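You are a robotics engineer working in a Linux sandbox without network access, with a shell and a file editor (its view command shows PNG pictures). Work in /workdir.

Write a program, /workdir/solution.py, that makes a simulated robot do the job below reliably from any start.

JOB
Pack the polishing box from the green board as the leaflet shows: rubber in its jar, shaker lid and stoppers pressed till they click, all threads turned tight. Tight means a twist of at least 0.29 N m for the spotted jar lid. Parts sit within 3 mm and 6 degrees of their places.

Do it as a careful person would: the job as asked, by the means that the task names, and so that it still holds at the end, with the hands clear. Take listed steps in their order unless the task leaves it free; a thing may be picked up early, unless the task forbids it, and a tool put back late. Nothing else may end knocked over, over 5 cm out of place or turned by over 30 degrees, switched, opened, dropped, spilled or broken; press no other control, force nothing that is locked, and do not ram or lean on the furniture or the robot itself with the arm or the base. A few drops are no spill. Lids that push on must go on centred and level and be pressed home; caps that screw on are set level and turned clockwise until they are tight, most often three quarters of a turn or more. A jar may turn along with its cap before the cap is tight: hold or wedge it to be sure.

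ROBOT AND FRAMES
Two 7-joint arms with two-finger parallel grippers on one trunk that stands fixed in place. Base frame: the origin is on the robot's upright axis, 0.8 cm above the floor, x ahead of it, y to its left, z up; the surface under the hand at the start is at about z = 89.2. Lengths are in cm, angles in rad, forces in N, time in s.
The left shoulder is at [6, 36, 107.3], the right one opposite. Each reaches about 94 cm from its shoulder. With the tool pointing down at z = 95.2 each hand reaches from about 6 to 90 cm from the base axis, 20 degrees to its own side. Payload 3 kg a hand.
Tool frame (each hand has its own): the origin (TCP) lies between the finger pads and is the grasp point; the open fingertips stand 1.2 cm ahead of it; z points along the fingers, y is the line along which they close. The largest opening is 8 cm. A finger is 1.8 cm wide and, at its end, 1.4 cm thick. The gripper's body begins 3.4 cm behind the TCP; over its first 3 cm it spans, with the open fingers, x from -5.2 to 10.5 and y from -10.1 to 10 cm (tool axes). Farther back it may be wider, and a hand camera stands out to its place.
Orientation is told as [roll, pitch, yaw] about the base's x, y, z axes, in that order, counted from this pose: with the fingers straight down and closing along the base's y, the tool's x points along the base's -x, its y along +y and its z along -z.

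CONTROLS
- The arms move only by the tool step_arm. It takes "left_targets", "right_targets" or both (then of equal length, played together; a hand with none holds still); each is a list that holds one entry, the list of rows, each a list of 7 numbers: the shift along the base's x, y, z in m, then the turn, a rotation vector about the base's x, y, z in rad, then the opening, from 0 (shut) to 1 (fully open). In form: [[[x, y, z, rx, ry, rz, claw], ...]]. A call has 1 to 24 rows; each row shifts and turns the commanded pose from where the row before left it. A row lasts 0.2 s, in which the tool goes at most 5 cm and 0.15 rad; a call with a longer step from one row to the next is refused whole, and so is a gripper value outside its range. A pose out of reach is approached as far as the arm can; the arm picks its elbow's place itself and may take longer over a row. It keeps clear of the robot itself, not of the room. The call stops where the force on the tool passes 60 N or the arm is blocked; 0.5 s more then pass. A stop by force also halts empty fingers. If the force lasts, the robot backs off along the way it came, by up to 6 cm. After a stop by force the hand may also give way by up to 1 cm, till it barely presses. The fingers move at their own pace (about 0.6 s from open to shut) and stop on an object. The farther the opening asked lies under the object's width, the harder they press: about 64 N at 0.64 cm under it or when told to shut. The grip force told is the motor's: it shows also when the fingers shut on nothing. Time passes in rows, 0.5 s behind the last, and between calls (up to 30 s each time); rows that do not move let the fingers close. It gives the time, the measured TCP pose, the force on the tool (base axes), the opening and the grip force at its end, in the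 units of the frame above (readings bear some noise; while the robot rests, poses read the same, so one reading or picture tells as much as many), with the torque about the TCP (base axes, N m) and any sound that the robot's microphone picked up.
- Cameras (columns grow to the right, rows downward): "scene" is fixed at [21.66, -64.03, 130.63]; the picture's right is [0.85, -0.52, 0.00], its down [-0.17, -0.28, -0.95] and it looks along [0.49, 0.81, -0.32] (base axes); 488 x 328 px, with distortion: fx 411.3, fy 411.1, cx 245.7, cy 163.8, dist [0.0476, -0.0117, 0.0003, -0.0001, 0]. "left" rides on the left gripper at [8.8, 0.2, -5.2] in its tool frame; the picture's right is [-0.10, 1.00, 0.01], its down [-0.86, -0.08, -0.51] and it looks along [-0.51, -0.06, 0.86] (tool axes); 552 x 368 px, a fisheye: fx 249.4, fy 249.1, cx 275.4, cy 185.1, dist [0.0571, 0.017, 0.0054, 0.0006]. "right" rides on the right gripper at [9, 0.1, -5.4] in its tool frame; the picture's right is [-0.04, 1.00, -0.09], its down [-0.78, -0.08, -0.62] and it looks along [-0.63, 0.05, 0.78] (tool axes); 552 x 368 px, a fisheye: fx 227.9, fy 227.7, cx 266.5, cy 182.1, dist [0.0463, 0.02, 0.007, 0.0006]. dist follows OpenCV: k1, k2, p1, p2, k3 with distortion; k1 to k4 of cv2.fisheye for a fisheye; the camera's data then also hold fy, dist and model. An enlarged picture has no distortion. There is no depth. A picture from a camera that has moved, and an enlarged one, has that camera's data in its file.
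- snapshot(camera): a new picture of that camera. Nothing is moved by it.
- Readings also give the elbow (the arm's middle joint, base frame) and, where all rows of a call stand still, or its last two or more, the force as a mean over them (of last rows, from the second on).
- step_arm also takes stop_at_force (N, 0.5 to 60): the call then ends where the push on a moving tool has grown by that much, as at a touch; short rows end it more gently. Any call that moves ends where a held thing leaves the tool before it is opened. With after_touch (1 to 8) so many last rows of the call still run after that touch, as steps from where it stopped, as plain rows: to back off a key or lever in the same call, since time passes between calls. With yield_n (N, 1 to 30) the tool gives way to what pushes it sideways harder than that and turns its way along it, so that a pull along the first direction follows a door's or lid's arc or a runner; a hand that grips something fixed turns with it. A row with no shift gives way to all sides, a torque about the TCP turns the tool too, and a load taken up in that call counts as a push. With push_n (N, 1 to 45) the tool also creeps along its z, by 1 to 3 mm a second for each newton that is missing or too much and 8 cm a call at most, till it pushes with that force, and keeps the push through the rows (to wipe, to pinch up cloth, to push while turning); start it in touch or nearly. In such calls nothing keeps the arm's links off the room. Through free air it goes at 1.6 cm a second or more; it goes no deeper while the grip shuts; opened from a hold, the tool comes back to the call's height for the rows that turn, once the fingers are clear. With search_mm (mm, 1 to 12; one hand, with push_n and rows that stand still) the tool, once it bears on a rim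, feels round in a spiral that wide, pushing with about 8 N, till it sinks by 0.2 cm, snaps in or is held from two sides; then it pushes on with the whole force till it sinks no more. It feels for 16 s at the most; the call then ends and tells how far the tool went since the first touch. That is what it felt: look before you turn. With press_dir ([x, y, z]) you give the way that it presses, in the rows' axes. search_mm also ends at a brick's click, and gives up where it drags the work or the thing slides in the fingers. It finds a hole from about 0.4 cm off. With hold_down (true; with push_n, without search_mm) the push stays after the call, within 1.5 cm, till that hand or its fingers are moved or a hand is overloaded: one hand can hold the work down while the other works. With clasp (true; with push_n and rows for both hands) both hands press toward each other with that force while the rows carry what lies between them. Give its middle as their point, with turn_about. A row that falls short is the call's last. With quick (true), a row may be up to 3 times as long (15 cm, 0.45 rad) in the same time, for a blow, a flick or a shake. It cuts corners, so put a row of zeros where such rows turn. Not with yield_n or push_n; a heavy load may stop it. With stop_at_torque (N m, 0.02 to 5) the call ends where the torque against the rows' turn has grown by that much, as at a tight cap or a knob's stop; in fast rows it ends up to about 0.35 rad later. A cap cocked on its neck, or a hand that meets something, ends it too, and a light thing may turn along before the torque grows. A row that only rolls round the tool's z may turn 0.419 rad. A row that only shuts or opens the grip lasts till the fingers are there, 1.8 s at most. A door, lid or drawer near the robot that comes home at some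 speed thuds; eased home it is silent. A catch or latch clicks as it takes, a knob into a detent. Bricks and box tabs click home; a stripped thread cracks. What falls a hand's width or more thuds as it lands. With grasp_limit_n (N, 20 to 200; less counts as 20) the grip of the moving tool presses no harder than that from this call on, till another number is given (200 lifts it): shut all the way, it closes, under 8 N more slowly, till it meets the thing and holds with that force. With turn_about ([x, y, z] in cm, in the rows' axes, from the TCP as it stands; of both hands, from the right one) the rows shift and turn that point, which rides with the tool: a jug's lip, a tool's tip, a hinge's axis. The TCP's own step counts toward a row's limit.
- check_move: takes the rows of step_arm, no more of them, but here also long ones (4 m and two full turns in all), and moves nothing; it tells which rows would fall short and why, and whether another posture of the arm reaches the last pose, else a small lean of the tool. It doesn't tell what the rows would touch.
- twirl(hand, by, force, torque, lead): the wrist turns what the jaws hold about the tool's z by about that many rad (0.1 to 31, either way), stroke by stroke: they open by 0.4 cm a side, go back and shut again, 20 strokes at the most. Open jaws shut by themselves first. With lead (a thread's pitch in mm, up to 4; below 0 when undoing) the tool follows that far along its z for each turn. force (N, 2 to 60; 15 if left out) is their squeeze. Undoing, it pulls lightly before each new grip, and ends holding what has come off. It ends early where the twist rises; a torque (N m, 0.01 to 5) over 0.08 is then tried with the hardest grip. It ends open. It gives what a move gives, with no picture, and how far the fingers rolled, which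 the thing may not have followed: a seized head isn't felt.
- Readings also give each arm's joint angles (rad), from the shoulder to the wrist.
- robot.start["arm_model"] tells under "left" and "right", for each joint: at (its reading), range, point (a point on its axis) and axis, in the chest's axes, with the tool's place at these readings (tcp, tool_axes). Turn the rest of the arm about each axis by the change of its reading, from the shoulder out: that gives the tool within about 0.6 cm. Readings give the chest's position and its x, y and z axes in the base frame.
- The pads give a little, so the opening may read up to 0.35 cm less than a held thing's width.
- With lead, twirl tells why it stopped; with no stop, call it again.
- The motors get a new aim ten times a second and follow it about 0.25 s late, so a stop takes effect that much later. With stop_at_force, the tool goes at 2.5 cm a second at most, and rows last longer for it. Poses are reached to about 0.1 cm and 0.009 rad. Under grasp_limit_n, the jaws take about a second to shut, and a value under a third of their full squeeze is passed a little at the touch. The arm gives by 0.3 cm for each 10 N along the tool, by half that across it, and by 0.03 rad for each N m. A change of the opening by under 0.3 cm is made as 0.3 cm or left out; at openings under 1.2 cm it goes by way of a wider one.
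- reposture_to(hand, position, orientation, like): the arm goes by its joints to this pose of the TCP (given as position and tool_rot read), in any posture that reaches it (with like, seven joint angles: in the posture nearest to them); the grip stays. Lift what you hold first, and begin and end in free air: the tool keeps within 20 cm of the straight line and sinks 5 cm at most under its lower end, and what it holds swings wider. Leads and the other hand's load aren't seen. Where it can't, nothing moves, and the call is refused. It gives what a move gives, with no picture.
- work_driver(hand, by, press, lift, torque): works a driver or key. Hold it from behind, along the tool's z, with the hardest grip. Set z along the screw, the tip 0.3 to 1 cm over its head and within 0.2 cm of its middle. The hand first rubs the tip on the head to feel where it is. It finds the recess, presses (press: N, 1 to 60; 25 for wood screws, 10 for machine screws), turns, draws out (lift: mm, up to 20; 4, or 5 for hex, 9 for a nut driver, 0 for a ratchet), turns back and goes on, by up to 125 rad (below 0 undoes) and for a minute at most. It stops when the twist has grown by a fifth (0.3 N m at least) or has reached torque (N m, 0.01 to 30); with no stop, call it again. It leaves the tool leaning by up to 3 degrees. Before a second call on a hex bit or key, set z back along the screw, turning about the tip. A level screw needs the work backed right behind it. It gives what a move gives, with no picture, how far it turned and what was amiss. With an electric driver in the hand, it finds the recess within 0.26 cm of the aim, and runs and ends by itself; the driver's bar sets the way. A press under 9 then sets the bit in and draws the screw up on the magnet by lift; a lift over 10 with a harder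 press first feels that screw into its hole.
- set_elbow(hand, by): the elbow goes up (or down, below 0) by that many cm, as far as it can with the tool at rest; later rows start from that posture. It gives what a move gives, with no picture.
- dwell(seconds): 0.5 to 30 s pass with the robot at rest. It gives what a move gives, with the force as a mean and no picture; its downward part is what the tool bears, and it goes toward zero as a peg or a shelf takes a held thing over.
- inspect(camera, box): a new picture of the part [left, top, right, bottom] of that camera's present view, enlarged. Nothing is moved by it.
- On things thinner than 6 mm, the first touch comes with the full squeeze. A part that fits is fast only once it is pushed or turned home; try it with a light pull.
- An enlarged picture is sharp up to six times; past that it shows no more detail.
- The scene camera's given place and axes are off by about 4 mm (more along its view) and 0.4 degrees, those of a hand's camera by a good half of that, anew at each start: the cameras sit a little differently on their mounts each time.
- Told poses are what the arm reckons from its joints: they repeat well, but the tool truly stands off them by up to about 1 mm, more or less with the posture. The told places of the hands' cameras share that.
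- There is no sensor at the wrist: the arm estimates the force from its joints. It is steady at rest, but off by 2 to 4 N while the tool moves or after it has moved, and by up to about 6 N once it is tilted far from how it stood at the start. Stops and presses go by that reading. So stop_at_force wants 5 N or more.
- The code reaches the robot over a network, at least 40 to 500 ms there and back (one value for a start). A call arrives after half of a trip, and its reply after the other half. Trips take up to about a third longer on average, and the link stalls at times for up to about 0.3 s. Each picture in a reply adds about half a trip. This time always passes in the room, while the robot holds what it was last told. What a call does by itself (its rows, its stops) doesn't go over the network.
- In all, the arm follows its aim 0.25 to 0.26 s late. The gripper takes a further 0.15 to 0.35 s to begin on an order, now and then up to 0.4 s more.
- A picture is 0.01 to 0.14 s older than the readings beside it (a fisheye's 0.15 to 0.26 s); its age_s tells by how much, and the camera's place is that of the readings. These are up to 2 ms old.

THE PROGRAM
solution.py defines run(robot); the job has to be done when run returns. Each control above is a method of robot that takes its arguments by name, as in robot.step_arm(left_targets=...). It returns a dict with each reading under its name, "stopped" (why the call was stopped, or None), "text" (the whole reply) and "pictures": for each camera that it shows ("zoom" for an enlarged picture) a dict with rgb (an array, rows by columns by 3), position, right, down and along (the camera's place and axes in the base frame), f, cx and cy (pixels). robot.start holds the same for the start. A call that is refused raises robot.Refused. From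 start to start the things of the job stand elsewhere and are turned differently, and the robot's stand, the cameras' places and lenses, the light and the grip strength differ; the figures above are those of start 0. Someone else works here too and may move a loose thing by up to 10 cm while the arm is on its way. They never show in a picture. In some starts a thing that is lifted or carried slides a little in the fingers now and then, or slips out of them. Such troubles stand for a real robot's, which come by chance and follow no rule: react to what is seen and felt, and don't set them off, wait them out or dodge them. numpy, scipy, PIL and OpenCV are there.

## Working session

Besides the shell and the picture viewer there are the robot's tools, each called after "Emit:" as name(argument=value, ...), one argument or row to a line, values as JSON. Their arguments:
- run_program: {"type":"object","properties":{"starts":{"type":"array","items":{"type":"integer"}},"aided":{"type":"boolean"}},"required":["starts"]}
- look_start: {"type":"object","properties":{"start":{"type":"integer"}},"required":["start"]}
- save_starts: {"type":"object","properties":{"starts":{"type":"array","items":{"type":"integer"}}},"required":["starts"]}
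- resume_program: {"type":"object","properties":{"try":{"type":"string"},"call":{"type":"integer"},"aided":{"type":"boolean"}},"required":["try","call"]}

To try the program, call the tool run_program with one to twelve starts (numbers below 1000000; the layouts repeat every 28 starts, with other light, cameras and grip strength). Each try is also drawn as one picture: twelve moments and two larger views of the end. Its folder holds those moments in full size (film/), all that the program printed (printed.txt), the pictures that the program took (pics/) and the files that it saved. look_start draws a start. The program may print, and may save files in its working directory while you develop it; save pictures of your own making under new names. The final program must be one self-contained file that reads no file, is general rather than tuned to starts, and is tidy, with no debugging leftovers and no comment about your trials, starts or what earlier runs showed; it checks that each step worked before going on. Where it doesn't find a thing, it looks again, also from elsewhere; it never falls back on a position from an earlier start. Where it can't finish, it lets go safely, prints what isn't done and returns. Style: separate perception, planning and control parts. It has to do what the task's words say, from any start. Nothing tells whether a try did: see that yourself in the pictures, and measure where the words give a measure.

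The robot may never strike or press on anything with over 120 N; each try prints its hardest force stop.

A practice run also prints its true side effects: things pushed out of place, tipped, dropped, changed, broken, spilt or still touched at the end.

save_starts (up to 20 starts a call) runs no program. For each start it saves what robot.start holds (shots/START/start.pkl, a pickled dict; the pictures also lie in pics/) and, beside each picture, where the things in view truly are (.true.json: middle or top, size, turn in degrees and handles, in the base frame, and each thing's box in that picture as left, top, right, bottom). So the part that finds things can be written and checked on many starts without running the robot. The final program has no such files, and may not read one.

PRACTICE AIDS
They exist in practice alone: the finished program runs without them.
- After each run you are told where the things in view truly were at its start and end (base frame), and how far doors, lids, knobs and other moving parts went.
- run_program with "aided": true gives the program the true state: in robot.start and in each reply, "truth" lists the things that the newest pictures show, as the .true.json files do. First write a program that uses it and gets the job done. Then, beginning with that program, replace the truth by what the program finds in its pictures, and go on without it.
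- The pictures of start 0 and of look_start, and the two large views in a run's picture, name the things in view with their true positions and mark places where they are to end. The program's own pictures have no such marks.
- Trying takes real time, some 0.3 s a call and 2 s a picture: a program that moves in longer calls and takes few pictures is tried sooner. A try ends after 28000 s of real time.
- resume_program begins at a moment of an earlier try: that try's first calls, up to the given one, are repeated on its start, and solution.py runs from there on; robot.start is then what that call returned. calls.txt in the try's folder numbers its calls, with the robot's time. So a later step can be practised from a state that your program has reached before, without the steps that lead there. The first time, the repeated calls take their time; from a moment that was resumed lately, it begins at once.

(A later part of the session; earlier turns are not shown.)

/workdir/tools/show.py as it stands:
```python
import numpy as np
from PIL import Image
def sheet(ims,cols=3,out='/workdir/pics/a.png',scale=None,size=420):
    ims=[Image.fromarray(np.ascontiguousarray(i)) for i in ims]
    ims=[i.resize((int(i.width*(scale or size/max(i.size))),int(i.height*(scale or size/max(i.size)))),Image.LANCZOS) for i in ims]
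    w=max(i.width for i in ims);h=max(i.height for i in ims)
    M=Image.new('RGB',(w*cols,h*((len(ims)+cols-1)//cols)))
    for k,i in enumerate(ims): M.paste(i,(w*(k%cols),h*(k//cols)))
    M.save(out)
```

```bash
cd /workdir && cat src/70_hand* src/72_lookout*
```

```text
# ======================================================================================
# Control
# ======================================================================================

class Setback(Exception):
    """A step did not go as planned; the caller looks again and retries."""


SAG = 1.2


class Hand:
    """Drives one arm and its camera."""

    def __init__(self, robot, readings, name):
        self.robot, self.readings, self.name = robot, readings, name
        self.model = ArmModel(robot.start["arm_model"][name], np.array(readings["chest position"]))
        self.lens = View(robot.start["pictures"][name])
        self.mount = self.pose.inverse() * self.lens.told
        self.lens_offset = Pose()
        self.aim, self.opening = self.pose, min(self.width, WIDEST)
        self.home = Pose(self.model.shoulder + [32, 16 * self.model.side, 15], DOWN)
        self.first_joints, self.clicked = self.reading("joint angles"), False

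    def reading(self, key):
        return np.array(self.readings[f"{self.name}_{key}"], float)

    @property
    def pose(self):
        return Pose(self.reading("position"), Rotation.from_euler("xyz", self.reading("tool_rot")).as_matrix() @ DOWN)

    @property
    def force(self):
        return self.reading("ft_force")

    @property
    def twist(self):
        return -self.reading("moment") @ self.pose.axis

    @property
    def width(self):
        return float(self.reading("grip_width"))

    @property
    def sag(self):
        return self.model.sag(self.pose, self.reading("elbow"))

    @property
    def is_parked(self):
        return self.pose.is_near(self.home, 2, 0.2)

    @property
    def cloud(self):
        return np.vstack([BODY_CLOUD, cloud_of(finger_boxes(self.width) + finger_boxes(self.opening), 1.0)])

    def order(self, control, **arguments):
        """Calls one of the robot's controls and takes over the readings."""
        try:
            reply = getattr(self.robot, control)(**arguments)
        except self.robot.Refused as refusal:
            raise Setback(f"the robot refused an order ({refusal})") from refusal
        self.readings.update(reply)
        return reply

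    def raise_elbow(self):
        """Brings the elbow, which wanders as the arm moves, back up to where the plans take it to be."""
        joints = self.reading("joint angles")
        if joints[3] < self.model.straight - 0.05:
            self.reposture(joints + np.array([0, -0.4, 0, 0.8, 0, -0.4, 0]))
        if self.sag > SAG:
            self.order("set_elbow", hand=self.name, by=float(self.sag))

    def reposture(self, joints):
        """Brings the arm as near to these joint angles as the tool's pose allows; the tool swings about on the way."""
        self.order("reposture_to", hand=self.name, position=self.reading("position").tolist(),
                   orientation=self.reading("tool_rot").tolist(), like=joints.tolist())
        self.aim = self.pose

    def rows(self, poses):
        """The rows that lead from the commanded pose through these poses."""
        return [[*((b.p - a.p) / 100).tolist(), *rotvec_of(b.R @ a.R.T).tolist(), float(self.opening / WIDEST)]
                for a, b in zip([self.aim] + poses, poses)]

    def reaches(self, *legs):
        """Whether the arm can go along these runs of poses from where it is."""
        legs = [leg for leg in legs if leg]
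        poses = [pose for leg in legs for pose in leg[::-int(np.ceil(len(leg) / (24 // len(legs))))][::-1]]
        try:
            reply = self.robot.check_move(**{f"{self.name}_targets": [self.rows(poses)]})
        except self.robot.Refused:
            return False
        return "every row is in reach" in reply["text"]

    def send(self, poses, **options):
        """Plays up to 24 poses, one a row; tells whether they ran through."""
        reply = self.order("step_arm", **{f"{self.name}_targets": [self.rows(poses)]}, **options)
        self.clicked |= bool(re.search(r"heard:.*(click|snap)", reply["text"]))
        self.aim = self.pose if reply["stopped"] or "push_n" in options else poses[-1]
        unloaded = norm(self.force) < 8
        if unloaded and not self.aim.is_near(self.pose, 0.35, 0.03):
            self.aim = self.pose
        return not reply["stopped"] and ("out of reach" not in reply["text"] or poses[-1].is_near(self.pose, 0.6, 0.06))

    def follow(self, poses, stride=4.0, rest=0, **options):
        """Goes through the poses, by at most stride cm a row, then rests for so many rows."""
        fine = []
        for a, b in zip([self.aim] + poses, poses):
            count = max(norm(b.p - a.p) / stride, norm(rotvec_of(b.R @ a.R.T)) / 0.148, 1)
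            fine += [a.toward(b, t) for t in steps(0, 1, 1 / count)[1:]]
        fine += fine[-1:] * rest
        return all(self.send(fine[i:i + 24], **options) for i in range(0, len(fine), 24))

    def go(self, poses, stride=4.0, rest=0):
        """Goes through free air."""
        arrived = self.follow(poses, stride, rest)
        self.raise_elbow()
        if not arrived:
            raise Setback(f"the {self.name} arm stopped on its way")

    def settle(self, target, within=0.05):
        """Trims the commanded pose till the measured one lies on the target; its height matters less."""
        for gain in (1.0, 0.8, 0.6, 0.6):
            if self.pose.is_near(target, 0.2, 0.013) and norm((target.p - self.pose.p)[:2]) < within:
                return
            trimmed = self.aim.turned(target.R @ self.pose.R.T).shifted(target.p - self.pose.p)
            self.go([self.aim.toward(trimmed, gain)], 0.5, 1)

    def feel(self, shift, *contacts):
        """Goes by this shift unless it touches something, slowly where that is likely; tells how much is left."""
        way, length, start, marks = unit(shift), norm(shift), self.pose, [0.0]
        while marks[-1] < length:
            marks.append(min(marks[-1] + (0.12 if any(-0.7 < marks[-1] - at < 0.35 for at in contacts) else 0.4), length))
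        self.follow([self.aim.shifted(mark * way) for mark in marks[1:]], stop_at_force=TOUCH)
        return length - (self.pose.p - start.p) @ way

    def push(self, force, rows=4, **options):
        """Pushes straight down."""
        return self.send([self.aim] * rows, push_n=force, press_dir=[0, 0, -1], **options)

    def bear(self, force, lowest):
        """Eases the push on what the hand holds to this force, by the arm's give, unless it sinks below lowest."""
        for _ in range(8):
            lacking = force + self.force
            if norm(lacking) > 3.5 and self.pose.p[2] > lowest:
                self.send([self.aim.shifted(min(0.035 * norm(lacking), 0.7) * unit(lacking))] * 2)

    def open(self, opening):
        self.opening = min(opening, WIDEST)
        self.send([self.aim] * 2)

    def grip(self, force):
        self.opening = 0.0
        self.send([self.aim] * 3, grasp_limit_n=force)

    def picture(self, target, radius):
        """An enlarged picture of the ball round the target."""
        camera = self.pose * self.mount
        centre, distance = self.lens.project(target, camera), norm(target - camera.p)
        half = max(self.lens.focal[0] * np.arctan(radius / distance), 46)
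        centre = centre.clip(half / 2, self.lens.size - half / 2)
        low, high = np.maximum(centre - half, 0), np.minimum(centre + half, self.lens.size)
        reply = self.robot.inspect(camera=self.name, box=[int(v) for v in (*low, *high)])
        view = View(reply["pictures"]["zoom"], self.name, None, self.width, distance)
        view.tool, view.pose = view.told * self.mount.inverse(), view.told * self.lens_offset
        return view

    def wide_picture(self):
        return View(self.robot.snapshot(camera=self.name)["pictures"][self.name], self.name, self.pose, self.width)


class Body:
    """Both arms: one works while the other waits aside."""

    def __init__(self, robot, scene):
        self.scene, readings = scene, dict(robot.start)
        self.hands = {name: Hand(robot, readings, name) for name in HANDS}
        self.arms = {name: hand.model for name, hand in self.hands.items()}

    @property
    def working(self):
        return min(self.hands.values(), key=lambda hand: hand.is_parked)

    def heard_click(self):
        """Whether something has clicked since this was last asked."""
        heard = any(hand.clicked for hand in self.hands.values())
        for hand in self.hands.values():
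            hand.clicked = False
        return heard

    def airspace(self):
        """The relief that an empty hand keeps above: higher than any part, wherever that may be."""
        return Relief(self.scene, floor=CRUISE)

    def way(self, hand, end):
        return route(hand.model, self.airspace(), hand.aim, end, hand.cloud)

    def rise(self, hand):
        hand.follow(self.way(hand, hand.aim)[0], 2.0)
        hand.raise_elbow()

    def park(self, hand):
        if not hand.is_parked:
            hand.go(sum(self.way(hand, hand.home), []))

    def choose(self, name):
        """Gives this hand the table to itself."""
        for other in set(HANDS) - {name}:
            self.park(self.hands[other])
        hand = self.hands[name]
        if hand.sag > 2 * SAG:
            self.park(hand)
            with suppress(Setback):
                hand.reposture(hand.first_joints)
        return hand

    def nearest(self, point):
        return min(HANDS, key=lambda name: norm(point - self.arms[name].shoulder))

    def look(self, hand, target, radius, distance, sight, like=None):
        """Goes to where the hand sees the target about along sight, and takes a picture."""
        hand.opening, insist = 0.0, 0.25 if like is None else 2.0
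        like = hand.aim.R if like is None else like
        for pose in viewpoints(hand.model, hand.mount, self.airspace(), target, distance, sight, like, insist)[:30:2]:
            legs = self.way(hand, pose)
            if hand.reaches(*legs):
                hand.go(sum(legs, []), rest=2)
                return hand.picture(target, radius)
        raise Setback(f"the {hand.name} hand finds no place to look from")


class Lookout:
    """Carries the cameras about and keeps the scene up to date."""

    OUTSKIRTS = [(-26, 2), (26, -2), (0, -16), (36, -20), (-36, -16), (38, 18), (-34, 20), (0, 4)]

    def __init__(self, body, scene):
        self.body, self.scene = body, scene

    def survey(self, pictures):
        """Finds the box, how the cameras sit, the leaflet, the parts and what else stands about."""
        scene, areas = self.scene, []
        first = self.spot_box([View(picture) for picture in pictures.values()])
        self.feel_deck(first)
        for name in sorted(HANDS, key=lambda name: name != first.name):
            hand = self.body.choose(name)
            views = [self.view_box(hand, *angle) for angle in ((1.1, 33), (-0.2, 26), (-1.5, 30), (-2.8, 34))]
            hand.lens_offset, box = calibrate(views, scene.box)
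            scene.place_box(box)
            areas.append(self.view_area(scene.box.apply([-26 * hand.model.side, 2 * hand.model.side, 0]), name))
        views = sum(areas, [])
        scene.leaflet = find_leaflet(views, scene.leaflet) or scene.leaflet
        doubtful = []
        for part in scene.parts:
            score, pose = Finder(scene, part, views).search()
            part.pose = pose if score > FAINT else None
            doubtful += [part] * bool(score < SURE)
        for part in doubtful:
            self.locate(part)
        scene.clutter = np.vstack([find_clutter(scene, views) for views in areas])

    def spot_box(self, wide):
        """Finds the box roughly, from other places too if need be; gives the hand that saw it."""
        for name, across in ((None, 0), ("right", -10), ("left", 10), ("right", -40), ("left", 40)):
            if name:
                hand = self.body.choose(name)
                hand.go(sum(self.body.way(hand, Pose([50, across, 130], DOWN)), []), rest=2)
                wide.append(hand.wide_picture())
            guess = find_baize(wide, BOARD_HEIGHT)
            if guess:
                self.scene.place_box(guess)
                hand = self.body.choose(self.body.nearest(guess.p))
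                box = find_box(self.view_box(hand, -0.2, 33), guess)
                if box:
                    self.scene.place_box(box)
                    return hand
        raise Setback("the box was not found")

    def feel_deck(self, hand):
        """Finds the box's height by touching its deck."""
        box = self.scene.box
        spot = box.apply([-2 * hand.model.side, 0, DECK + TIP + 2])
        hand.go(sum(self.body.way(hand, Pose(spot, tool_axes(0 * Z, heading_of(spot - hand.model.shoulder)))), []), rest=1)
        if hand.feel(-4 * Z, 1.2, 2, 2.8) < 0.3:
            raise Setback("the deck of the box was not felt")
        self.scene.place_box(Pose([*box.p[:2], hand.pose.p[2] - TIP - DECK], box.R))

    def view_box(self, hand, spin, distance):
        middle = self.scene.box.apply(DECK * Z)
        heading = heading_of(middle - hand.model.shoulder)
        axes = tool_axes(-0.15 * level(heading + np.pi / 2), heading + hand.model.side * spin)
        return self.body.look(hand, middle, 14, distance, axes @ GAZE, axes)

    def follow_box(self):
        """Finds box and board anew after they may have been pushed."""
        scene, hand = self.scene, self.body.working
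        for spin in (-0.2, 1.1, -1.5):
            box = track_frame(scene, scene.box, box_edges(scene, 0.15), self.view_box(hand, spin, 33))
            board = track_frame(scene, scene.board, board_edges(0.15), hand.picture(scene.board.p, 34))
            if box and board:
                return scene.shift(board, box)
        raise Setback("the box was lost from sight")

    def view_area(self, middle, name=None, radius=23, distance=42):
        """Three views of an area from different directions."""
        hand = self.body.choose(name or self.body.nearest(middle))
        sights = np.array([[0, 0, -1], [0.42, 0.25, -1], [-0.2, 0.5, -1]]) * [hand.model.side, 1, 1]
        return [self.body.look(hand, middle, radius, distance, self.scene.board.R @ sight) for sight in sights]

    def examine(self, part, place):
        """Looks for the part closely at this place; gives the best match and its pose."""
        return Finder(self.scene, part, self.view_area(place, None, 13, 30)).search()

    def sightings(self, part):
        """Close looks for the part: where it was last, round there, then all over the table."""
        last = [] if part.pose is None else [np.r_[part.pose.p[:2], self.scene.ground(part.pose.p[None]) + 1]]
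        yield from (self.examine(part, place) for place in last)
        for middle in last + [self.scene.board.apply([*place, 0]) for place in self.OUTSKIRTS]:
            score, pose = Finder(self.scene, part, self.view_area(middle)).search()
            if score > FAINT:
                yield self.examine(part, pose.p)

    def locate(self, part):
        """Finds the part anew: at the first likely sighting, or else at the best one."""
        best = FAINT, None
        for sighting in self.sightings(part):
            best = max(best, sighting, key=lambda pair: pair[0])
            if best[0] > LIKELY:
                break
        if best[1] is None:
            raise Setback(f"the {part.kind.name} was not found")
        self.scene.place_part(part, best[1])

    def confirm(self, part, depth):
        """Checks by eye that a part that was felt to go into its seat, by depth, is there; else finds where it is."""
        hand = self.body.working
        if Finder(self.scene, part, [hand.picture(part.pose.p, 8)], True).shows_down(depth):
            return
        views = self.view_area(part.pose.p, hand.name, 13, 30)
        if not Finder(self.scene, part, views, True).shows_down(depth):
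            score, pose = Finder(self.scene, part, views).search()
            part.pose = pose if score > LIKELY else part.pose
```

```bash
cd /workdir && cat src/74_handler* src/76_finish* src/78_job*
```

```text
class Shifted(Setback):
    """The part lies otherwise than was planned for; the scene already tells how."""


class Handling:
    """One move of one part, as a hand carries it out."""

    def __init__(self, body, scene, move):
        self.body, self.scene, self.move, self.part = body, scene, move, move.part
        self.hand = body.choose(move.reaches[0].hand)
        self.relief = Relief(scene, self.part)
        self.bumped = False

    def is_possible(self):
        """Whether the fingers' ways in and out are free, and the arm itself agrees that it gets to the pick and the place."""
        hand, (pick, place) = self.hand, (reach.tool for reach in self.move.reaches[:2])
        for reach in self.move.reaches[:2]:
            way = [reach.tool.shifted(height * retreat_of(reach.tool)) for height in (0.6, 1.2, 2.0, 3.0)]
            if self.relief.room(hand.model, *stack(way), reach.opening).min() < LEAST_ROOM:
                return False
        up, across, down = self.body.way(hand, pick)
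        lift, over, lower = route(hand.model, self.relief, pick, place, self.laden(pick.inverse() * self.part.pose))
        return hand.reaches(up + across, down[-2:] + lift[-1:], over, lower)

    def laden(self, held):
        return np.vstack([self.hand.cloud, held.apply(self.part.kind.shape.skin[::15])])

    def approach(self, opening):
        """Hovers over the part, having checked on the way how it lies; gives the tool's pose at the part."""
        hand, part, reach = self.hand, self.part, self.move.reaches[0]
        planned, back = part.pose, retreat_of(reach.tool)
        height = planned.apply(part.kind.shape.skin)[:, 2].max() + 2.4 - reach.tool.p[2]
        hand.opening = opening
        up, across, down = self.body.way(hand, reach.tool.shifted(height * back))
        views = []
        for poses, radius in ((up + across, 12), (down, 7)):
            hand.go(poses, rest=2)
            views.append(hand.picture(planned.p, radius))
            score, pose = Finder(self.scene, part, views, True).refine(planned)
            if min(score, 1.5 * Finder(self.scene, part, views[-1:], True).match(pose)) < FAINT or not pose.is_near(planned, 1.5, np.pi):
                raise Setback(f"the {part.kind.name} is not where it was")
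        part.pose = Pose(pose.p, part.kind.shape.aligned(pose.R, planned.R))
        centred = part.pose * planned.inverse() * reach.tool
        for tool in (centred.toward(reach.tool, share) for share in (0, 0.5, 1) if part.pose.is_near(planned, 0.8, 0.3)):
            way = stack([tool.shifted(rise * back) for rise in steps(0, height, 1)])
            room = min(*self.relief.room(hand.model, *way, opening), hand.model.postures(*way).spare[0])
            if room >= 0 and tool.is_near(centred, 0.13, 0.07):
                hand.settle(tool.shifted(height * back), 0.08)
                return tool
        raise Shifted(f"the {part.kind.name} has shifted")


class Drag(Handling):
    """Slides the part along, with the shut fingertips on its top."""

    def run(self):
        hand, (start, end) = self.hand, (reach.tool for reach in self.move.reaches)
        gap = norm(self.approach(0.0).p - hand.pose.p)
        self.bumped = hand.feel(-(gap + 0.6) * Z, gap) > 0.15
        if self.bumped:
            hand.follow([end.shifted(hand.aim.p - start.p)], 0.4, push_n=np.clip(hand.force[2] + 8, 5, 14), press_dir=[0, 0, -1])
        hand.follow([hand.aim.shifted(Z)], 0.5)
        self.body.rise(hand)


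class Carry(Handling):
    """Takes the part, brings it to its seat and lets go; held is its pose in the tool's frame."""

    held = None

    def run(self):
        self.take()
        self.body.heard_click()
        self.part.carries += 1
        try:
            self.bring(self.move.seat, self.move.reaches[1].tool)
        except Setback:
            self.part.mishaps += (self.move.reaches[1].tool,)
            if self.holds():
                self.set_aside()
            raise

    def holds(self):
        return self.hand.opening == 0 and -0.6 < self.hand.width - self.move.grasp.width < 0.35

    def take(self):
        hand, part, reach = self.hand, self.part, self.move.reaches[0]
        tool = self.approach(widest_opening(self.relief, reach.tool, reach.opening, 2.4))
        shift = tool.p - hand.pose.p
        if hand.feel(shift, 1.1, norm(shift)) < 0.3:
            self.held = squared(part.kind.shape, hand.pose.inverse() * part.pose, self.move.grasp)
            hand.grip(part.kind.squeeze)
        if not self.holds():
            part.mishaps += (tool,)
            self.release()
            raise Setback(f"the {part.kind.name} was missed")

    def regard(self, target, radius):
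        """Measures how the part lies between the pads, in a picture that also shows the target."""
        if not self.holds():
            raise Setback(f"the {self.part.kind.name} slipped out")
        view = self.hand.picture(target, radius)
        self.held = Finder(self.scene, self.part, [view], True).in_hand(self.held, self.bumped)
        return view

    def haul(self, poses, stride=2.5):
        try:
            self.hand.go(poses, stride, 2)
        finally:
            self.part.pose = self.hand.pose * self.held

    def tool_for(self, pose, like):
        """The tool pose, turned about as like is, that puts the held part at this pose."""
        return Pose(pose.p, self.part.kind.shape.aligned(pose.R, like.R @ self.held.R)) * self.held.inverse()

    def bring(self, seat, place):
        """Lifts the part, carries it over the seat, lowers it in and lets go."""
        hand, above = self.hand, (seat.depth + 0.9) * Z
        self.haul(route(hand.model, self.relief, hand.aim, place, self.laden(self.held))[0], 1.0)
        _, across, down = route(hand.model, self.relief, hand.aim, self.tool_for(seat.pose, place).shifted(above + 1.5 * Z), self.laden(self.held))
        self.haul(across + down)
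        for _ in range(4):
            place = self.aim(seat, above)
            if self.lower(seat, place):
                self.part.pose = Pose(seat.pose.p, place.R @ self.held.R) if seat.step is None else seat.pose
                return self.release()
            self.bumped = True
            self.haul([hand.aim.shifted((place.p[2] - hand.pose.p[2] + 0.5) * Z + above)], 0.5)
        raise Setback(f"the {self.part.kind.name} did not go into its place")

    def aim(self, seat, above):
        """Brings the part to hover over the seat, as one picture shows both; gives the tool's pose at the seat."""
        hand = self.hand
        for _ in range(4):
            view = self.regard(self.part.pose.p - 0.4 * self.part.kind.shape.height * Z, 8)
            place = self.tool_for(sighted_place(self.scene, seat, view), hand.pose)
            if not place.is_near(hand.pose, np.inf, 0.35):
                raise Setback(f"the {self.part.kind.name} has turned in the fingers")
            steady = place.shifted(above).is_near(hand.pose, 0.2, 0.04)
            hand.settle(place.shifted(above))
            self.part.pose = hand.pose * self.held
            if steady:
                break
        return place

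    def lower(self, seat, place):
        """Lowers the part by feel, searching round where it catches; tells whether it came to bear at the right depth."""
        hand = self.hand
        if self.part.kind.soft and seat.step:
            stop = self.relief.finger_sinkage(*stack([place]), hand.width + 2 * GAP, 0.25)[0, 0] + 0.15
            return hand.feel((place.p[2] + np.clip(stop, 0, seat.short) - hand.pose.p[2]) * Z, 0.9) < 1
        left, highest = hand.pose.p[2] - place.p[2], seat.short + (min((seat.depth - seat.short) / 2, 0.6) or 0.6)
        leeway = 0.5 if seat.step and seat.step.host else 1.5
        if hand.feel(-(left + leeway + 0.3) * Z, left - seat.depth, left - seat.short, left + 0.4) < 0.15:
            return False
        for _ in range(2 if seat.depth else 0):
            caught = hand.pose.p[2]
            if caught - place.p[2] > highest:
                self.bumped = True
                hand.push(12, search_mm=3)
            if caught - hand.pose.p[2] < 0.2:
                break
        off = hand.pose.p - place.p
        return hand.clicked or (-leeway < off[2] < highest and norm(off[:2]) < leeway)

    def release(self):
        hand = self.hand
        if hand.opening == 0:
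            hand.open(widest_opening(self.relief, hand.pose, min(hand.width + 2 * GAP, WIDEST), 1.4))
        hand.follow([hand.aim.shifted(2 * retreat_of(hand.aim))], 0.7)
        self.body.rise(hand)

    def set_aside(self):
        """Puts the held part down wherever that can be done, or else back where it was."""
        hand = self.hand
        planner = Planner(self.scene, {hand.name: hand.model}, self.part, [Grasp(self.held.inverse(), hand.width, 0)])
        pick = self.move.reaches[0].tool
        try:
            self.bring(*planner.unloading(hand.name) or (Seat(pick * self.held, short=1.0), pick))
        finally:
            if self.holds():
                hand.feel(-CRUISE * Z)
                self.release()


TIGHT, PRESS = 0.29, 45.0
RUN_DOWN, NOTCH, ROCK, MOST_TILT, SLIP = 4.9, 0.04, 0.025, 0.32, 0.8


class Closer:
    """Presses or screws home a part that has been set on its host."""

    def __init__(self, body, scene, part):
        self.body, self.scene, self.part = body, scene, part

    def approach(self, plans, opening):
        """Hovers over the first of the plans, each a hand and its poses, that the arm can carry out."""
        for name, poses in sorted(plans, key=lambda plan: self.body.hands[plan[0]].is_parked):
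            hand = self.body.choose(name)
            hand.opening = opening
            legs = self.body.way(hand, poses[0].shifted(1.6 * Z))
            if hand.reaches(*legs, poses):
                hand.go(sum(legs, []), rest=1)
                hand.settle(poses[0].shifted(1.6 * Z), 0.08)
                return hand, poses
        raise Setback(f"no hand gets at the {self.part.kind.name}")

    def press(self):
        """Presses with the shut fingers till the part has clicked."""
        hand, _ = self.approach(presses(self.scene, self.body.arms, self.part), 0.0)
        if hand.feel(-2.4 * Z, 1.1, 1.6) < 0.2:
            raise Setback(f"the {self.part.kind.name} is not on its place")
        clicked = False
        for force in (25, PRESS, PRESS, *[None] * 6):
            if clicked or norm(hand.force) > 52:
                break
            if force:
                hand.push(force)
            else:
                hand.send([hand.aim.shifted(-0.12 * Z)] * 2)
            clicked = self.body.heard_click()
        hand.follow([hand.aim.shifted(3 * Z)], 0.7)
        if not clicked:
            raise Setback(f"the {self.part.kind.name} did not click")

    def screw(self):
        """Runs the lid down its thread, then tightens it till the twist is high enough."""
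        turned = 0.0
        while turned < RUN_DOWN:
            hand, room = self.take_lid()
            while turned < RUN_DOWN and room >= 2 * STROKE:
                self.twist(hand, 2 * STROKE, 5, push_n=18, press_dir=[0, 0, -1])
                turned, room = turned + 2 * STROKE, room - 2 * STROKE
            self.leave_lid(hand)
        twists = [0.0]
        for push in (25, 16, 30, 20):
            twists.append(self.tighten(-push * Z))
            if twists[-1] > 1.6 * TIGHT or min(twists[-2:]) > 1.3 * TIGHT:
                return
        raise Setback(f"the {self.part.kind.name} did not get tight")

    def tighten(self, force):
        """Wedges the jar in its pocket and turns the lid on, notch by notch; gives the twist felt."""
        hand, room = self.take_lid()
        before, lowest, twists = hand.twist, hand.pose.p[2] - SLIP, []
        self.wedge(hand, force, lowest)
        while len(twists) < min(room / NOTCH, 20) and hand.pose.p[2] > lowest:
            twists.append(self.twist(hand, NOTCH, 2))
            if np.mean(twists[-2:]) - before > 2 * TIGHT:
                break
        held = hand.pose.p[2] > lowest
        after = self.leave_lid(hand)
        return np.mean(twists[-2:]) - (before + after) / 2 if held else 0.0

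    def wedge(self, hand, force, lowest):
        """Tilts the jar under this force till it binds in its pocket: along the jaws, toward the middle of the box."""
        way = turn(-4 * NOTCH * Z) @ hand.pose.R[:, 1]
        axis, moments = np.cross(Z, way) * np.sign(way @ (self.scene.box.p - hand.pose.p)), []
        hand.bear(force, lowest)
        while len(moments) < MOST_TILT / ROCK and hand.pose.p[2] > lowest:
            self.rock(hand, ROCK * axis)
            hand.bear(force, lowest)
            moments.append(-hand.reading("moment") @ axis)
            if len(moments) > 4 and moments[-1] > np.median(moments) + 0.55:
                return

    @staticmethod
    def rock(hand, rotvec):
        """Tilts the jar by its lid, about its foot."""
        hand.send([hand.aim.turned(turn(rotvec), hand.aim.p - 0.8 * JAR.shape.height * Z)] * 2)

    def take_lid(self):
        """Grips the lid with all force; gives the hand and how far it can turn."""
        width = 2 * self.part.kind.shape.radius
        hand, poses = self.approach(strokes(self.scene, self.body.arms, self.part, width + 1.8), width + 1.8)
        stopped = hand.feel(poses[0].p - hand.pose.p, 1.6) > 0.3
        if not stopped:
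            hand.grip(200)
        if stopped or abs(hand.width - width) > 0.4:
            hand.open(width + 1.8)
            raise Setback(f"the {self.part.kind.name} is not on its place")
        return hand, STROKE * (len(poses) - 1)

    @staticmethod
    def twist(hand, angle, rows, **options):
        """Turns clockwise in so many rows; gives the twist at the end."""
        hand.send([hand.aim.turned(turn(row / rows * angle * hand.pose.axis)) for row in range(1, rows + 1)], **options)
        return hand.twist

    def leave_lid(self, hand):
        """Rights the jar, eases off and lets go; gives the twist that the hand reads without a load."""
        lowest, lean = hand.pose.p[2] - SLIP, lean_and_spin(hand.pose.R)[0]
        count = int(norm(lean) / (3 * ROCK))
        for _ in range(count):
            self.rock(hand, -lean / count)
            hand.bear(-18 * Z, lowest)
        hand.bear(-TOUCH * Z, lowest)
        hand.open(2 * self.part.kind.shape.radius + 1.8)
        idle = hand.twist
        hand.follow([hand.aim.shifted(2.5 * Z)], 0.7)
        return idle


class Packer:
    """Works through the leaflet, looking again and retrying after each setback."""

    def __init__(self, robot):
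        self.scene = Scene()
        self.body = Body(robot, self.scene)
        self.lookout = Lookout(self.body, self.scene)
        self.done = []

    def pending(self, group):
        return [step for step in group if step not in self.done]

    def work(self):
        for group in STEPS:
            for _ in range(20 * len(group)):
                if self.pending(group):
                    self.advance(self.pending(group))
            if self.pending(group):
                raise Setback("too many setbacks")

    def next_handling(self, pairs):
        """The best move that brings the part of one of these pairs nearer to the place of its step."""
        for _ in range(3):
            for step, part in sorted(pairs, key=lambda pair: -round(pair[1].pose.axis[2])):
                seat = Seat(self.scene.box * step.place, step.depth, step.short, step)
                for move in Planner(self.scene, self.body.arms, part).plan(seat):
                    handling = (Carry if move.grasp else Drag)(self.body, self.scene, move)
                    if handling.is_possible():
                        return handling
            self.lookout.locate(part)
            self.scene.trim_clutter(part.pose.p)
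        raise Setback(f"no way was found to fetch the {part.kind.name}")

    def advance(self, pending):
        """Finishes a step whose part is in its place, or else moves a part."""
        pairs = [(step, part) for step in pending for part in self.scene.parts if part.kind is step.kind and not part.packed]
        for step, part in pairs:
            if self.scene.is_seated(step, part.pose):
                return self.attempt(part, lambda: self.finish(step, part))
        handling = self.next_handling(pairs)
        self.attempt(handling.part, lambda: self.carry_out(handling))

    def attempt(self, part, action):
        try:
            action()
        except Shifted as setback:
            print(f"Planning anew: {setback}.")
        except Setback as setback:
            print(f"Looking again: {setback}.")
            self.lookout.follow_box()
            self.lookout.locate(part)

    def carry_out(self, handling):
        handling.run()
        if handling.bumped:
            self.lookout.follow_box()
        if handling.move.seat.step:
            self.lookout.confirm(handling.part, handling.move.seat.depth)
        else:
            handling.part.pose = handling.move.seat.pose
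            self.lookout.locate(handling.part)

    def finish(self, step, part):
        """Closes the part if it is a lid or a stopper, and ticks off its step."""
        part.pose = self.scene.box * step.place
        if step.finish:
            getattr(Closer(self.body, self.scene, part), step.finish)()
        part.packed = True
        self.done.append(step)
        if step.finish == "screw":
            self.lookout.follow_box()

    def withdraw(self):
        for hand in self.body.hands.values():
            with suppress(Setback):
                self.body.park(hand)


def run(robot):
    packer = Packer(robot)
    try:
        packer.lookout.survey(robot.start["pictures"])
        packer.work()
    except Setback as setback:
        print(f"Stopped: {setback}.")
    packer.withdraw()
    left = [step.name for step in packer.pending(sum(STEPS, []))]
    print("Not done: " + ", ".join(left) if left else "The box is packed.")
```

```bash
cd /workdir && cat exp/log.py; cat exp/tk.py; cat tools/ev.py
```

```text
# ---- dev harness ----
import pickle,time,traceback,builtins,base64,zlib
cv2.setNumThreads(1)
TN={'stone polish bottle':'polish bottle','stone spirit bottle':'spirit bottle','stone oil bottle':'oil bottle','small rubber jar':'jar','small polishing rubber':'rubber','pumice shaker':'shaker','short polish brush':'brush','small cork block':'cork block','cork stopper':'stopper'}
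class G: log=None; n=0; t=0; truth={}; packer=None; ev=None; depth=0; texts=set(); fresh=[]
def L(*a): print(' '*G.depth+' '.join(str(x) for x in a),file=G.log)
def r2(v,d=2): return [round(float(x),d)+0 for x in v]
def note_truth(T):
    out=[]; G.fresh=T
    for t in T:
        name=TN.get(t['name'],t['name']); c=np.array(t['centre'])
        if name=='stopper':
            old=[k for k in G.truth if k.startswith('stopper')]
            near=[k for k in old if norm(np.array(G.truth[k]['centre'])-c)<1.2]
            gone=[k for k in old if all(norm(np.array(G.truth[k]['centre'])-u['centre'])>=1.2 for u in T if u['name']==t['name'])]
            name=near[0] if near else f'stopper{len(old)}' if len(old)<3 else min(gone or old,key=lambda k:(-G.truth[k].get('moved',0) if G.truth[k].get('moved',0)>G.n-8 else 0,norm(np.array(G.truth[k]['centre'])-c)))
        o=G.truth.get(name); t=dict(t); G.truth[name]=t
        t['ref']=o['ref'] if o else (c,t.get('tilt',0)); t['moved']=o['moved'] if o else 0
        if norm(t['ref'][0]-c)>.15 or abs(t['ref'][1]-t.get('tilt',0))>2:
            t['ref']=(c,t.get('tilt',0)); t['moved']=G.n; out.append(f"{name}@{t['centre']} y{t.get('yaw')} t{t.get('tilt',0)}")
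    return out
def sw(r,h,least=22):
    a=G.packer.body.arms[h]; T=Pose(r[h+'_position'],Rotation.from_euler('xyz',r[h+'_tool_rot']).as_matrix()@DOWN); w=a.postures(*stack([T])).wrist[0]-a.shoulder
    el=np.array(r[h+'_elbow'])-a.shoulder; u=unit(w); el-=u*(el@u); up=unit(Z-u*u[2]); s=np.degrees(np.arctan2(el@np.cross(up,u),el@up))
    return [f"SW{s:.0f} ez{r[h+'_elbow'][2]:.0f} q{r2(r[h+'_joint angles'],1)}"]*int(abs(s)>=least)
class Proxy:
    def __init__(s,r): s.r=r; s.start=r.start; s.Refused=r.Refused
    def __getattr__(s,k):
        def f(**a):
            try: r=getattr(s.r,k)(**a)
            except s.r.Refused as e: G.n+=1; L(G.n,k,'REFUSED',e); raise
            G.n+=1; G.t=r.get('t',G.t); mv=note_truth(r.get('truth') or [])
            if k=='step_arm':
                h='left' if 'left_targets' in a else 'right'; o={x:v for x,v in a.items() if 'targets' not in x and x!='press_dir'}
                extra=[l for l in r['text'].split('\n') if not re.match(r'(t:|left_|right_|chest|left joints|right joints|hardest press|stops so far)',l)]
                L(f"{G.n} {G.t:.0f}s {h[0]}{len(a[h+'_targets'][0])}",r[h+'_position'],r2(r[h+'_tool_rot']),'F',r2(r[h+'_ft_force'],0),'Mz',r[h+'_moment'][2],'w',r[h+'_grip_width'],o or '','|'.join(extra)[:230],*mv,*sw(r,h))
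            elif k in ('set_elbow','reposture_to'): L(G.n,k,r[a['hand']+'_position'],*sw(r,a['hand'],0),*mv,r['stopped'] or '')
            elif k=='check_move':
                if 'every row is in reach' not in r['text']: L(G.n,'check',r['text'][:200].replace('\n','|'))
            else: L(G.n,k,*mv)
            return r
        return f
pp=lambda P:None if P is None else (P.p,P.R)
def state():
    k=G.packer; s=k.scene
    return dict(n=G.n,box=pp(s.box),board=pp(s.board),leaflet=pp(s.leaflet),parts=[(pp(p.pose),p.packed) for p in s.parts],done=[sum(STEPS,[]).index(x) for x in k.done],
      hands={n:(pp(h.aim),h.opening,pp(h.lens_offset)) for n,h in k.body.hands.items()},truth=dict(G.truth))
def event(kind,**a): pickle.dump(dict(kind=kind,**state(),**a),G.ev); G.ev.flush()
def err(part,pose=None):
    pose=pose or part.pose
    if pose is None: return f'{part.kind.name}: none'
    T=[t for n,t in G.truth.items() if n.rstrip('012')==part.kind.name]; s=f'{part.kind.name}: {r2(pose.p)} tilt {np.degrees(angle_between(pose.axis,Z)):.0f}'
    if T: t=min(T,key=lambda t:norm(pose.p-t['centre'])); s+=f" err {r2(pose.p-t['centre'])} true tilt {t.get('tilt',0)}"
    return s
def hook(cls,name,before=None,after=None):
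    f=getattr(cls,name) if cls else globals()[name]
    def g(*a,**k):
        if before: L('>',name,before(*a,**k))
        G.depth+=1; G.stack.append(name)
        try: r=f(*a,**k)
        except Setback as e: L('!',name,e); raise
        finally: G.depth-=1; G.stack.pop()
        if after: L('<',name,after(r,*a,**k))
        return r
    setattr(cls,name,g) if cls else globals().__setitem__(name,g)
MAXSET=7; G.setbacks=0; G.stack=[]; G.carry=None
lean=lambda P:int(np.degrees(angle_between(P.axis,-Z))+.5)*(1 if P.R[2,0]>=0 else -1)
def _adv(k,p):
    if G.setbacks>=MAXSET: raise Setback('dev limit')
    event('advance',clutter=k.scene.clutter.astype(np.float32),readings={x:v for x,v in k.body.hands['left'].readings.items() if x!='pictures'}); return f'=========== {[s.name for s in p]} call {G.n} t {G.t:.0f} cpu {time.process_time():.0f}'
def _run(c):
    G.carry=c; m=c.move; return f'{err(c.part)} {c.hand.name} leans {[lean(r.tool) for r in m.reaches]} w {m.grasp.width if m.grasp else "DRAG"} at {m.grasp and r2(m.grasp.tool.p)} cost {m.cost:.1f} to {r2(m.seat.pose.p)} {"SEAT" if m.seat.step else "rest"}'
def _pic(v,h,*a):
    c=G.carry; event('view',hand=h.name,tool=pp(v.tool),opening=v.opening,scale=v.scale,stack=list(G.stack),part=c and c.scene.parts.index(c.part),held=c and pp(getattr(c,"held",None)),step=c and c.move.seat.step and sum(STEPS,[]).index(c.move.seat.step))
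_p=Hand.picture
def _picture(h,*a): v=_p(h,*a); _pic(v,h); return v
Hand.picture=_picture
hook(Packer,'advance',_adv)
hook(Carry,'run',_run,lambda r,c:err(c.part))
hook(Drag,'run',_run,lambda r,c:err(c.part))
hook(Carry,'take',None,lambda r,c:err(c.part))
hook(Carry,'regard',None,lambda v,c,*a:err(c.part,c.hand.pose*c.held)+f' match {Finder(c.scene,c.part,[v],True).match(v.tool*c.held):.2f}')
hook(Carry,'lower',lambda c,s,p:r2(p.p),lambda r,c,s,p:f'{r} left {c.hand.pose.p[2]-p.p[2]:.2f}')
hook(Carry,'set_aside',lambda c:'')
hook(None,'sighted_place',None,lambda r,sc,s,v:r2(r.p-s.pose.p))
hook(Lookout,'locate',lambda l,p:err(p),lambda r,l,p:err(p))
hook(Lookout,'follow_box',None,lambda r,l:f"{r2(l.scene.box.p)} true {G.truth.get('fitted polishing box',{}).get('centre')} board {r2(l.scene.board.apply(.2*Y))} true {G.truth.get('baize work board',{}).get('centre')}")
hook(Closer,'tighten',None,lambda r,c,*w:f"{r and round(r,2)} {r2(w[0],0)} rel {G.truth and (G.truth['spotted jar lid']['yaw']-G.truth['jar']['yaw'])%360}")
hook(Closer,'take_lid',None,lambda r,c:f"grip {r[0].reading('grip_force')}")
hook(Lookout,'confirm',None,lambda r,l,p,*a:err(p))
hook(Finder,'shows_down',None,lambda r,f,s:f'{r} '+str(r2([f.match(f.fit(f.part.pose.shifted(z*Z),(.1,.1,.1,.02,.02,.02))) for z in (0,s)])))
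hook(Lookout,'survey',None,lambda r,l,*a:'\n'.join([f"box {r2(l.scene.box.p)} {np.degrees(heading_of(l.scene.box.R[:,0])):.1f} true {[(t['centre'],t['yaw']) for n,t in G.truth.items() if 'box' in n]} clutter {len(l.scene.clutter)}"]+[err(p) for p in l.scene.parts]))
for n in ('press','screw'): hook(Closer,n,lambda c:err(c.part),lambda r,c:f'{r} '+err(c.part))
def print(*a,**k):
    a=[str(x) for x in a]
    if 'file' in k or re.match('Stopped|Not done|The box|.*Error',a[0],re.S): builtins.print(*[x[:60] if 'Not done' in x else x for x in a],**k)
    if 'file' not in k: L('PRINT',*a); G.setbacks+='Looking again' in a[0]
_i=Packer.__init__
def _init(k,robot):
    _i(k,robot); G.packer=k
    if RESUME:
        S=RESUME; P=lambda x:x and Pose(*x); s=k.scene; s.board=P(S.get('board',S['box'])); s.box,s.leaflet,s.clutter=P(S['box']),P(S['leaflet']),S['clutter'].astype(float); G.n=S['n']; G.truth=S['truth']
        for p,(a,b) in zip(s.parts,S['parts']): p.pose,p.packed=P(a),b
        k.done=[sum(STEPS,[])[i] for i in S['done']]
        for n,h in k.body.hands.items(): a,h.opening,o=S['hands'][n]; h.aim,h.lens_offset=P(a),P(o); h.readings.update(S['readings'])
        k.lookout.survey=lambda *a:None
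        if S.get('count'):
            adv=k.advance; left=[S['count']]
            def limited(p):
                if not left[0]: raise Setback('enough')
                left[0]-=1; return adv(p)
            k.advance=limited
Packer.__init__=_init
RESUME=None
_main=run
def run(robot):
    G.log=open('log.txt','w',buffering=1); G.ev=open('events.pkl','wb'); p=Proxy(robot)
    if RESUME: p.start=RESUME['start']
    else: note_truth(robot.start.get('truth') or [])
    pickle.dump(dict(p.start),open('start.pkl','wb'))
    try: _main(p)
    except Exception: L(traceback.format_exc()); print(traceback.format_exc()[-200:])
    L('END',G.n,G.t,'cpu',time.process_time()); event('end')
_t=Closer.twist
def _tw(h,a,r,**o):
    v=_t(h,a,r,**o)
    if r==2: G.tw.append(round(float(v),2))
    return v
Closer.twist=staticmethod(_tw); G.tw=[]
_ti=Closer.tighten
def _tig(s,*w):
    G.tw=[]; r=_ti(s,*w); L('BOX',G.tw); return r
Closer.tighten=_tig
hook(Closer,'wedge',None,lambda r,c,h,*a:f"BOX {lean(h.pose)} {r2(h.reading('moment'))} {r2(h.force,0)} {r2(h.pose.p)}")
from ev import *
ims=[]
for a in sys.argv[1:]:
    d,n=a.split(':'); E=[e for e in events(d) if e['kind']=='view' and e['n']>=int(n) and 'take' in e['stack']][:2]; V=[]
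    for e in E:
        s=scene_of(e); p=s.parts[e['part']]; v=view_of(e); V.append(v); sc,pose=Finder(s,p,V,True).refine(p.pose); f=Finder(s,p,[v],True); t=true_of(e,p)
        print(e['n'],round(sc,2),round(f.match(pose),2),'prior',round(f.match(p.pose),2),pose.p-p.pose.p,pose.axis,'share',f.outline(v,pose)[2],'paint',f.paint_votes(v,pose,np.zeros((1,3)),True),'ends',f.ends_there(v,pose),t['centre'],t.get('tilt'))
        ims+=[draw(v,(f.outline(v,p.pose)[0],(0,255,0)),(f.outline(v,pose)[0],(255,0,0)))]
sheet(ims,cols=2)
import sys,pickle,glob,json,os
sys.path.insert(0,'/workdir/tools')
from sol import *
from show import sheet
from PIL import Image
cv2.setNumThreads(1); np.set_printoptions(precision=2,suppress=True,linewidth=200)
P=lambda x:x and Pose(*x)
ALLSTEPS=sum(STEPS,[])
def events(d):
    f=open(f'/workdir/runs/{d}/events.pkl','rb'); out=[]
    while True:
        try: e=pickle.load(f); e['run']=d; out.append(e)
        except EOFError: break
    V=[e for e in out if e['kind']=='view']; F=sorted(glob.glob(f'/workdir/runs/{d}/pics/*_zoom.png'),key=lambda f:int(os.path.basename(f).split('_')[0]))
    for e,f in zip(V[::-1],F[::-1]): e['file']=f[:-4]
    return out
def runs(*pats): return [os.path.basename(d) for p in pats for d in sorted(glob.glob(f'/workdir/runs/{p}*')) if os.path.exists(d+'/events.pkl')]
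def scene_of(e):
    s=Scene(); s.board=P(e.get('board',e['box'])); s.box,s.leaflet=P(e['box']),P(e['leaflet'])
    for p,(a,b) in zip(s.parts,e['parts']): p.pose,p.packed=P(a),b
    if 'clutter' in e: s.clutter=e['clutter'].astype(float)
    return s
def view_of(e):
    b=e['file']; d=json.load(open(b+'.json')); d=d.get('camera',d) if 'position' not in d else d
    d['rgb']=np.array(Image.open(b+'.png').convert('RGB')); v=View(d,e['hand'],P(e['tool']),e['opening']); v.scale=e['scale']; v.pose=v.told*P(e['hands'][e['hand']][2]); return v
def true_of(e,part,near=None):
    T=[t for n,t in e['truth'].items() if n.rstrip('012')==part.kind.name]
    return min(T,key=lambda t:norm((near if near is not None else part.pose.p)-t['centre']))
def draw(v,*items,gamma=.8):
    im=np.ascontiguousarray((255*(v.rgb/255.)**gamma).astype(np.uint8))
    for pts,c in items:
        for q in v.project(pts): cv2.circle(im,(int(q[0]*16),int(q[1]*16)),18,c,-1,cv2.LINE_AA,4)
    return im
def arms_of(d):
    st=pickle.load(open(f'/workdir/runs/{d}/start.pkl','rb')); return {h:ArmModel(st['arm_model'][h],np.array(st['chest position'])) for h in HANDS}
```

```bash
cd /workdir && ./py exp/tk.py 036_start98:291; ls -t /tmp/*.png /workdir/*.png 2>/dev/null | head -3; cat tools/show.py; grep -n "Looking\|> run\|< locate" runs/036_start98/log.txt | tail -30
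```

```text
297 0.66 0.66 prior 0.61 [ 0.08 -0.02  0.02] [ 0.97 -0.23 -0.  ] share 1.0 paint [0.07] ends 1.0 [67.3, -3.5, 92.0] 90
299 0.6 0.0 prior 0.0 [ 0.07 -0.02  0.02] [ 0.97 -0.23 -0.  ] share 0.0 paint [0.3] ends 1.0 [67.3, -3.5, 92.0] 90
import numpy as np
from PIL import Image
def sheet(ims,cols=3,out='/workdir/pics/a.png',scale=None,size=420):
    ims=[Image.fromarray(np.ascontiguousarray(i)) for i in ims]
    ims=[i.resize((int(i.width*(scale or size/max(i.size))),int(i.height*(scale or size/max(i.size)))),Image.LANCZOS) for i in ims]
    w=max(i.width for i in ims);h=max(i.height for i in ims)
    M=Image.new('RGB',(w*cols,h*((len(ims)+cols-1)//cols)))
    for k,i in enumerate(ims): M.paste(i,(w*(k%cols),h*(k//cols)))
    M.save(out)
48: < locate oil bottle: [59.44, 6.2, 96.3] tilt 0 err [-0.06, 0.1, 0.0] true tilt 0
58: < locate polish bottle: [77.28, -11.76, 96.24] tilt 0 err [-0.02, 0.04, -0.06] true tilt 0
68: < locate brush: [72.62, 37.83, 97.69] tilt 0 err [0.02, 0.03, -0.01] true tilt 0
85: > run jar: [86.25, 26.5, 94.79] tilt 0 err [-0.15, 0.0, -0.01] true tilt 0 left leans [-15, -15] w 5.0 at [-0.09, 0.0, 3.54] cost 1.1 to [72.27, 18.8, 97.0] SEAT
116: > run rubber: [86.31, 36.63, 93.89] tilt 2 err [0.11, -0.17, -0.21] true tilt 0 left leans [-8, -8] w 2.76 at [-0.05, 0.0, 2.45] cost 4.3 to [72.27, 18.8, 96.63] SEAT
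149: > run spotted jar lid: [75.35, 45.32, 90.88] tilt 0 err [-0.05, 0.12, -0.02] true tilt 0 left leans [7, 8] w 5.6 at [0.05, 0.0, 0.95] cost 1.4 to [72.27, 18.8, 100.38] SEAT
251: > run shaker: [68.54, 30.83, 93.58] tilt 0 err [-0.16, 0.13, -0.02] true tilt 0 left leans [7, 8] w 3.5 at [0.05, 0.0, 1.9] cost 1.3 to [69.94, 12.32, 96.2] SEAT
289: > run shaker lid: [83.27, 45.53, 90.72] tilt 0 err [-0.03, 0.03, 0.02] true tilt 0 left leans [8, 8] w 3.7 at [0.05, 0.0, 1.05] cost 1.9 to [69.94, 12.32, 98.4] SEAT
335: > run shellac stick: [67.26, -3.36, 92.04] tilt 90 err [-0.04, 0.14, 0.04] true tilt 90 right leans [0, 0, 45, -45] w 6.0 at [0.0, -1.3, 0.0] cost 5.9 to [51.34, 1.87, 90.85] rest
347: PRINT Looking again: the shellac stick was missed.
359: < locate shellac stick: [67.28, -3.43, 92.01] tilt 90 err [-0.02, 0.07, 0.01] true tilt 90
363: > run shellac stick: [67.28, -3.43, 92.01] tilt 90 err [-0.02, 0.07, 0.01] true tilt 90 left leans [0, 0, 45, -45] w 6.0 at [0.0, -1.3, 0.0] cost 6.6 to [45.73, -17.35, 90.85] rest
371: PRINT Looking again: the shellac stick is not where it was.
385: < locate shellac stick: [67.37, -3.54, 92.01] tilt 90 err [0.07, -0.04, 0.01] true tilt 90
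390: > run shellac stick: [67.37, -3.54, 92.01] tilt 90 err [0.07, -0.04, 0.01] true tilt 90 left leans [0, 0, 45, -45] w 6.0 at [0.0, -1.3, 0.0] cost 5.8 to [45.65, -17.27, 90.85] rest
398: PRINT Looking again: the shellac stick is not where it was.
413: < locate shellac stick: [67.35, -3.54, 92.02] tilt 90 err [0.05, -0.04, 0.02] true tilt 90
418: > run shellac stick: [67.35, -3.54, 92.02] tilt 90 err [0.05, -0.04, 0.02] true tilt 90 left leans [0, 0, 45, -45] w 6.0 at [0.0, -1.3, 0.0] cost 5.8 to [45.61, -17.22, 90.85] rest
426: PRINT Looking again: the shellac stick is not where it was.
440: < locate shellac stick: [67.37, -3.52, 92.01] tilt 90 err [0.07, -0.02, 0.01] true tilt 90
444: > run shellac stick: [67.37, -3.52, 92.01] tilt 90 err [0.07, -0.02, 0.01] true tilt 90 left leans [0, 0, 45, -45] w 6.0 at [0.0, -1.3, 0.0] cost 5.8 to [45.61, -17.26, 90.85] rest
452: PRINT Looking again: the shellac stick is not where it was.
467: < locate shellac stick: [67.3, -3.46, 92.02] tilt 90 err [0.0, 0.04, 0.02] true tilt 90
472: > run shellac stick: [67.3, -3.46, 92.02] tilt 90 err [0.0, 0.04, 0.02] true tilt 90 left leans [0, 0, 45, -45] w 6.0 at [0.0, -1.3, 0.0] cost 5.8 to [45.62, -17.24, 90.85] rest
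480: PRINT Looking again: the shellac stick is not where it was.
495: < locate shellac stick: [67.37, -3.52, 92.01] tilt 90 err [0.07, -0.02, 0.01] true tilt 90
500: > run shellac stick: [67.37, -3.52, 92.01] tilt 90 err [0.07, -0.02, 0.01] true tilt 90 left leans [0, 0, 45, -45] w 6.0 at [0.0, -1.3, 0.0] cost 5.8 to [45.62, -17.28, 90.84] rest
508: PRINT Looking again: the shellac stick is not where it was.
522: < locate shellac stick: [67.26, -3.5, 92.03] tilt 90 err [-0.04, 0.0, 0.03] true tilt 90
```

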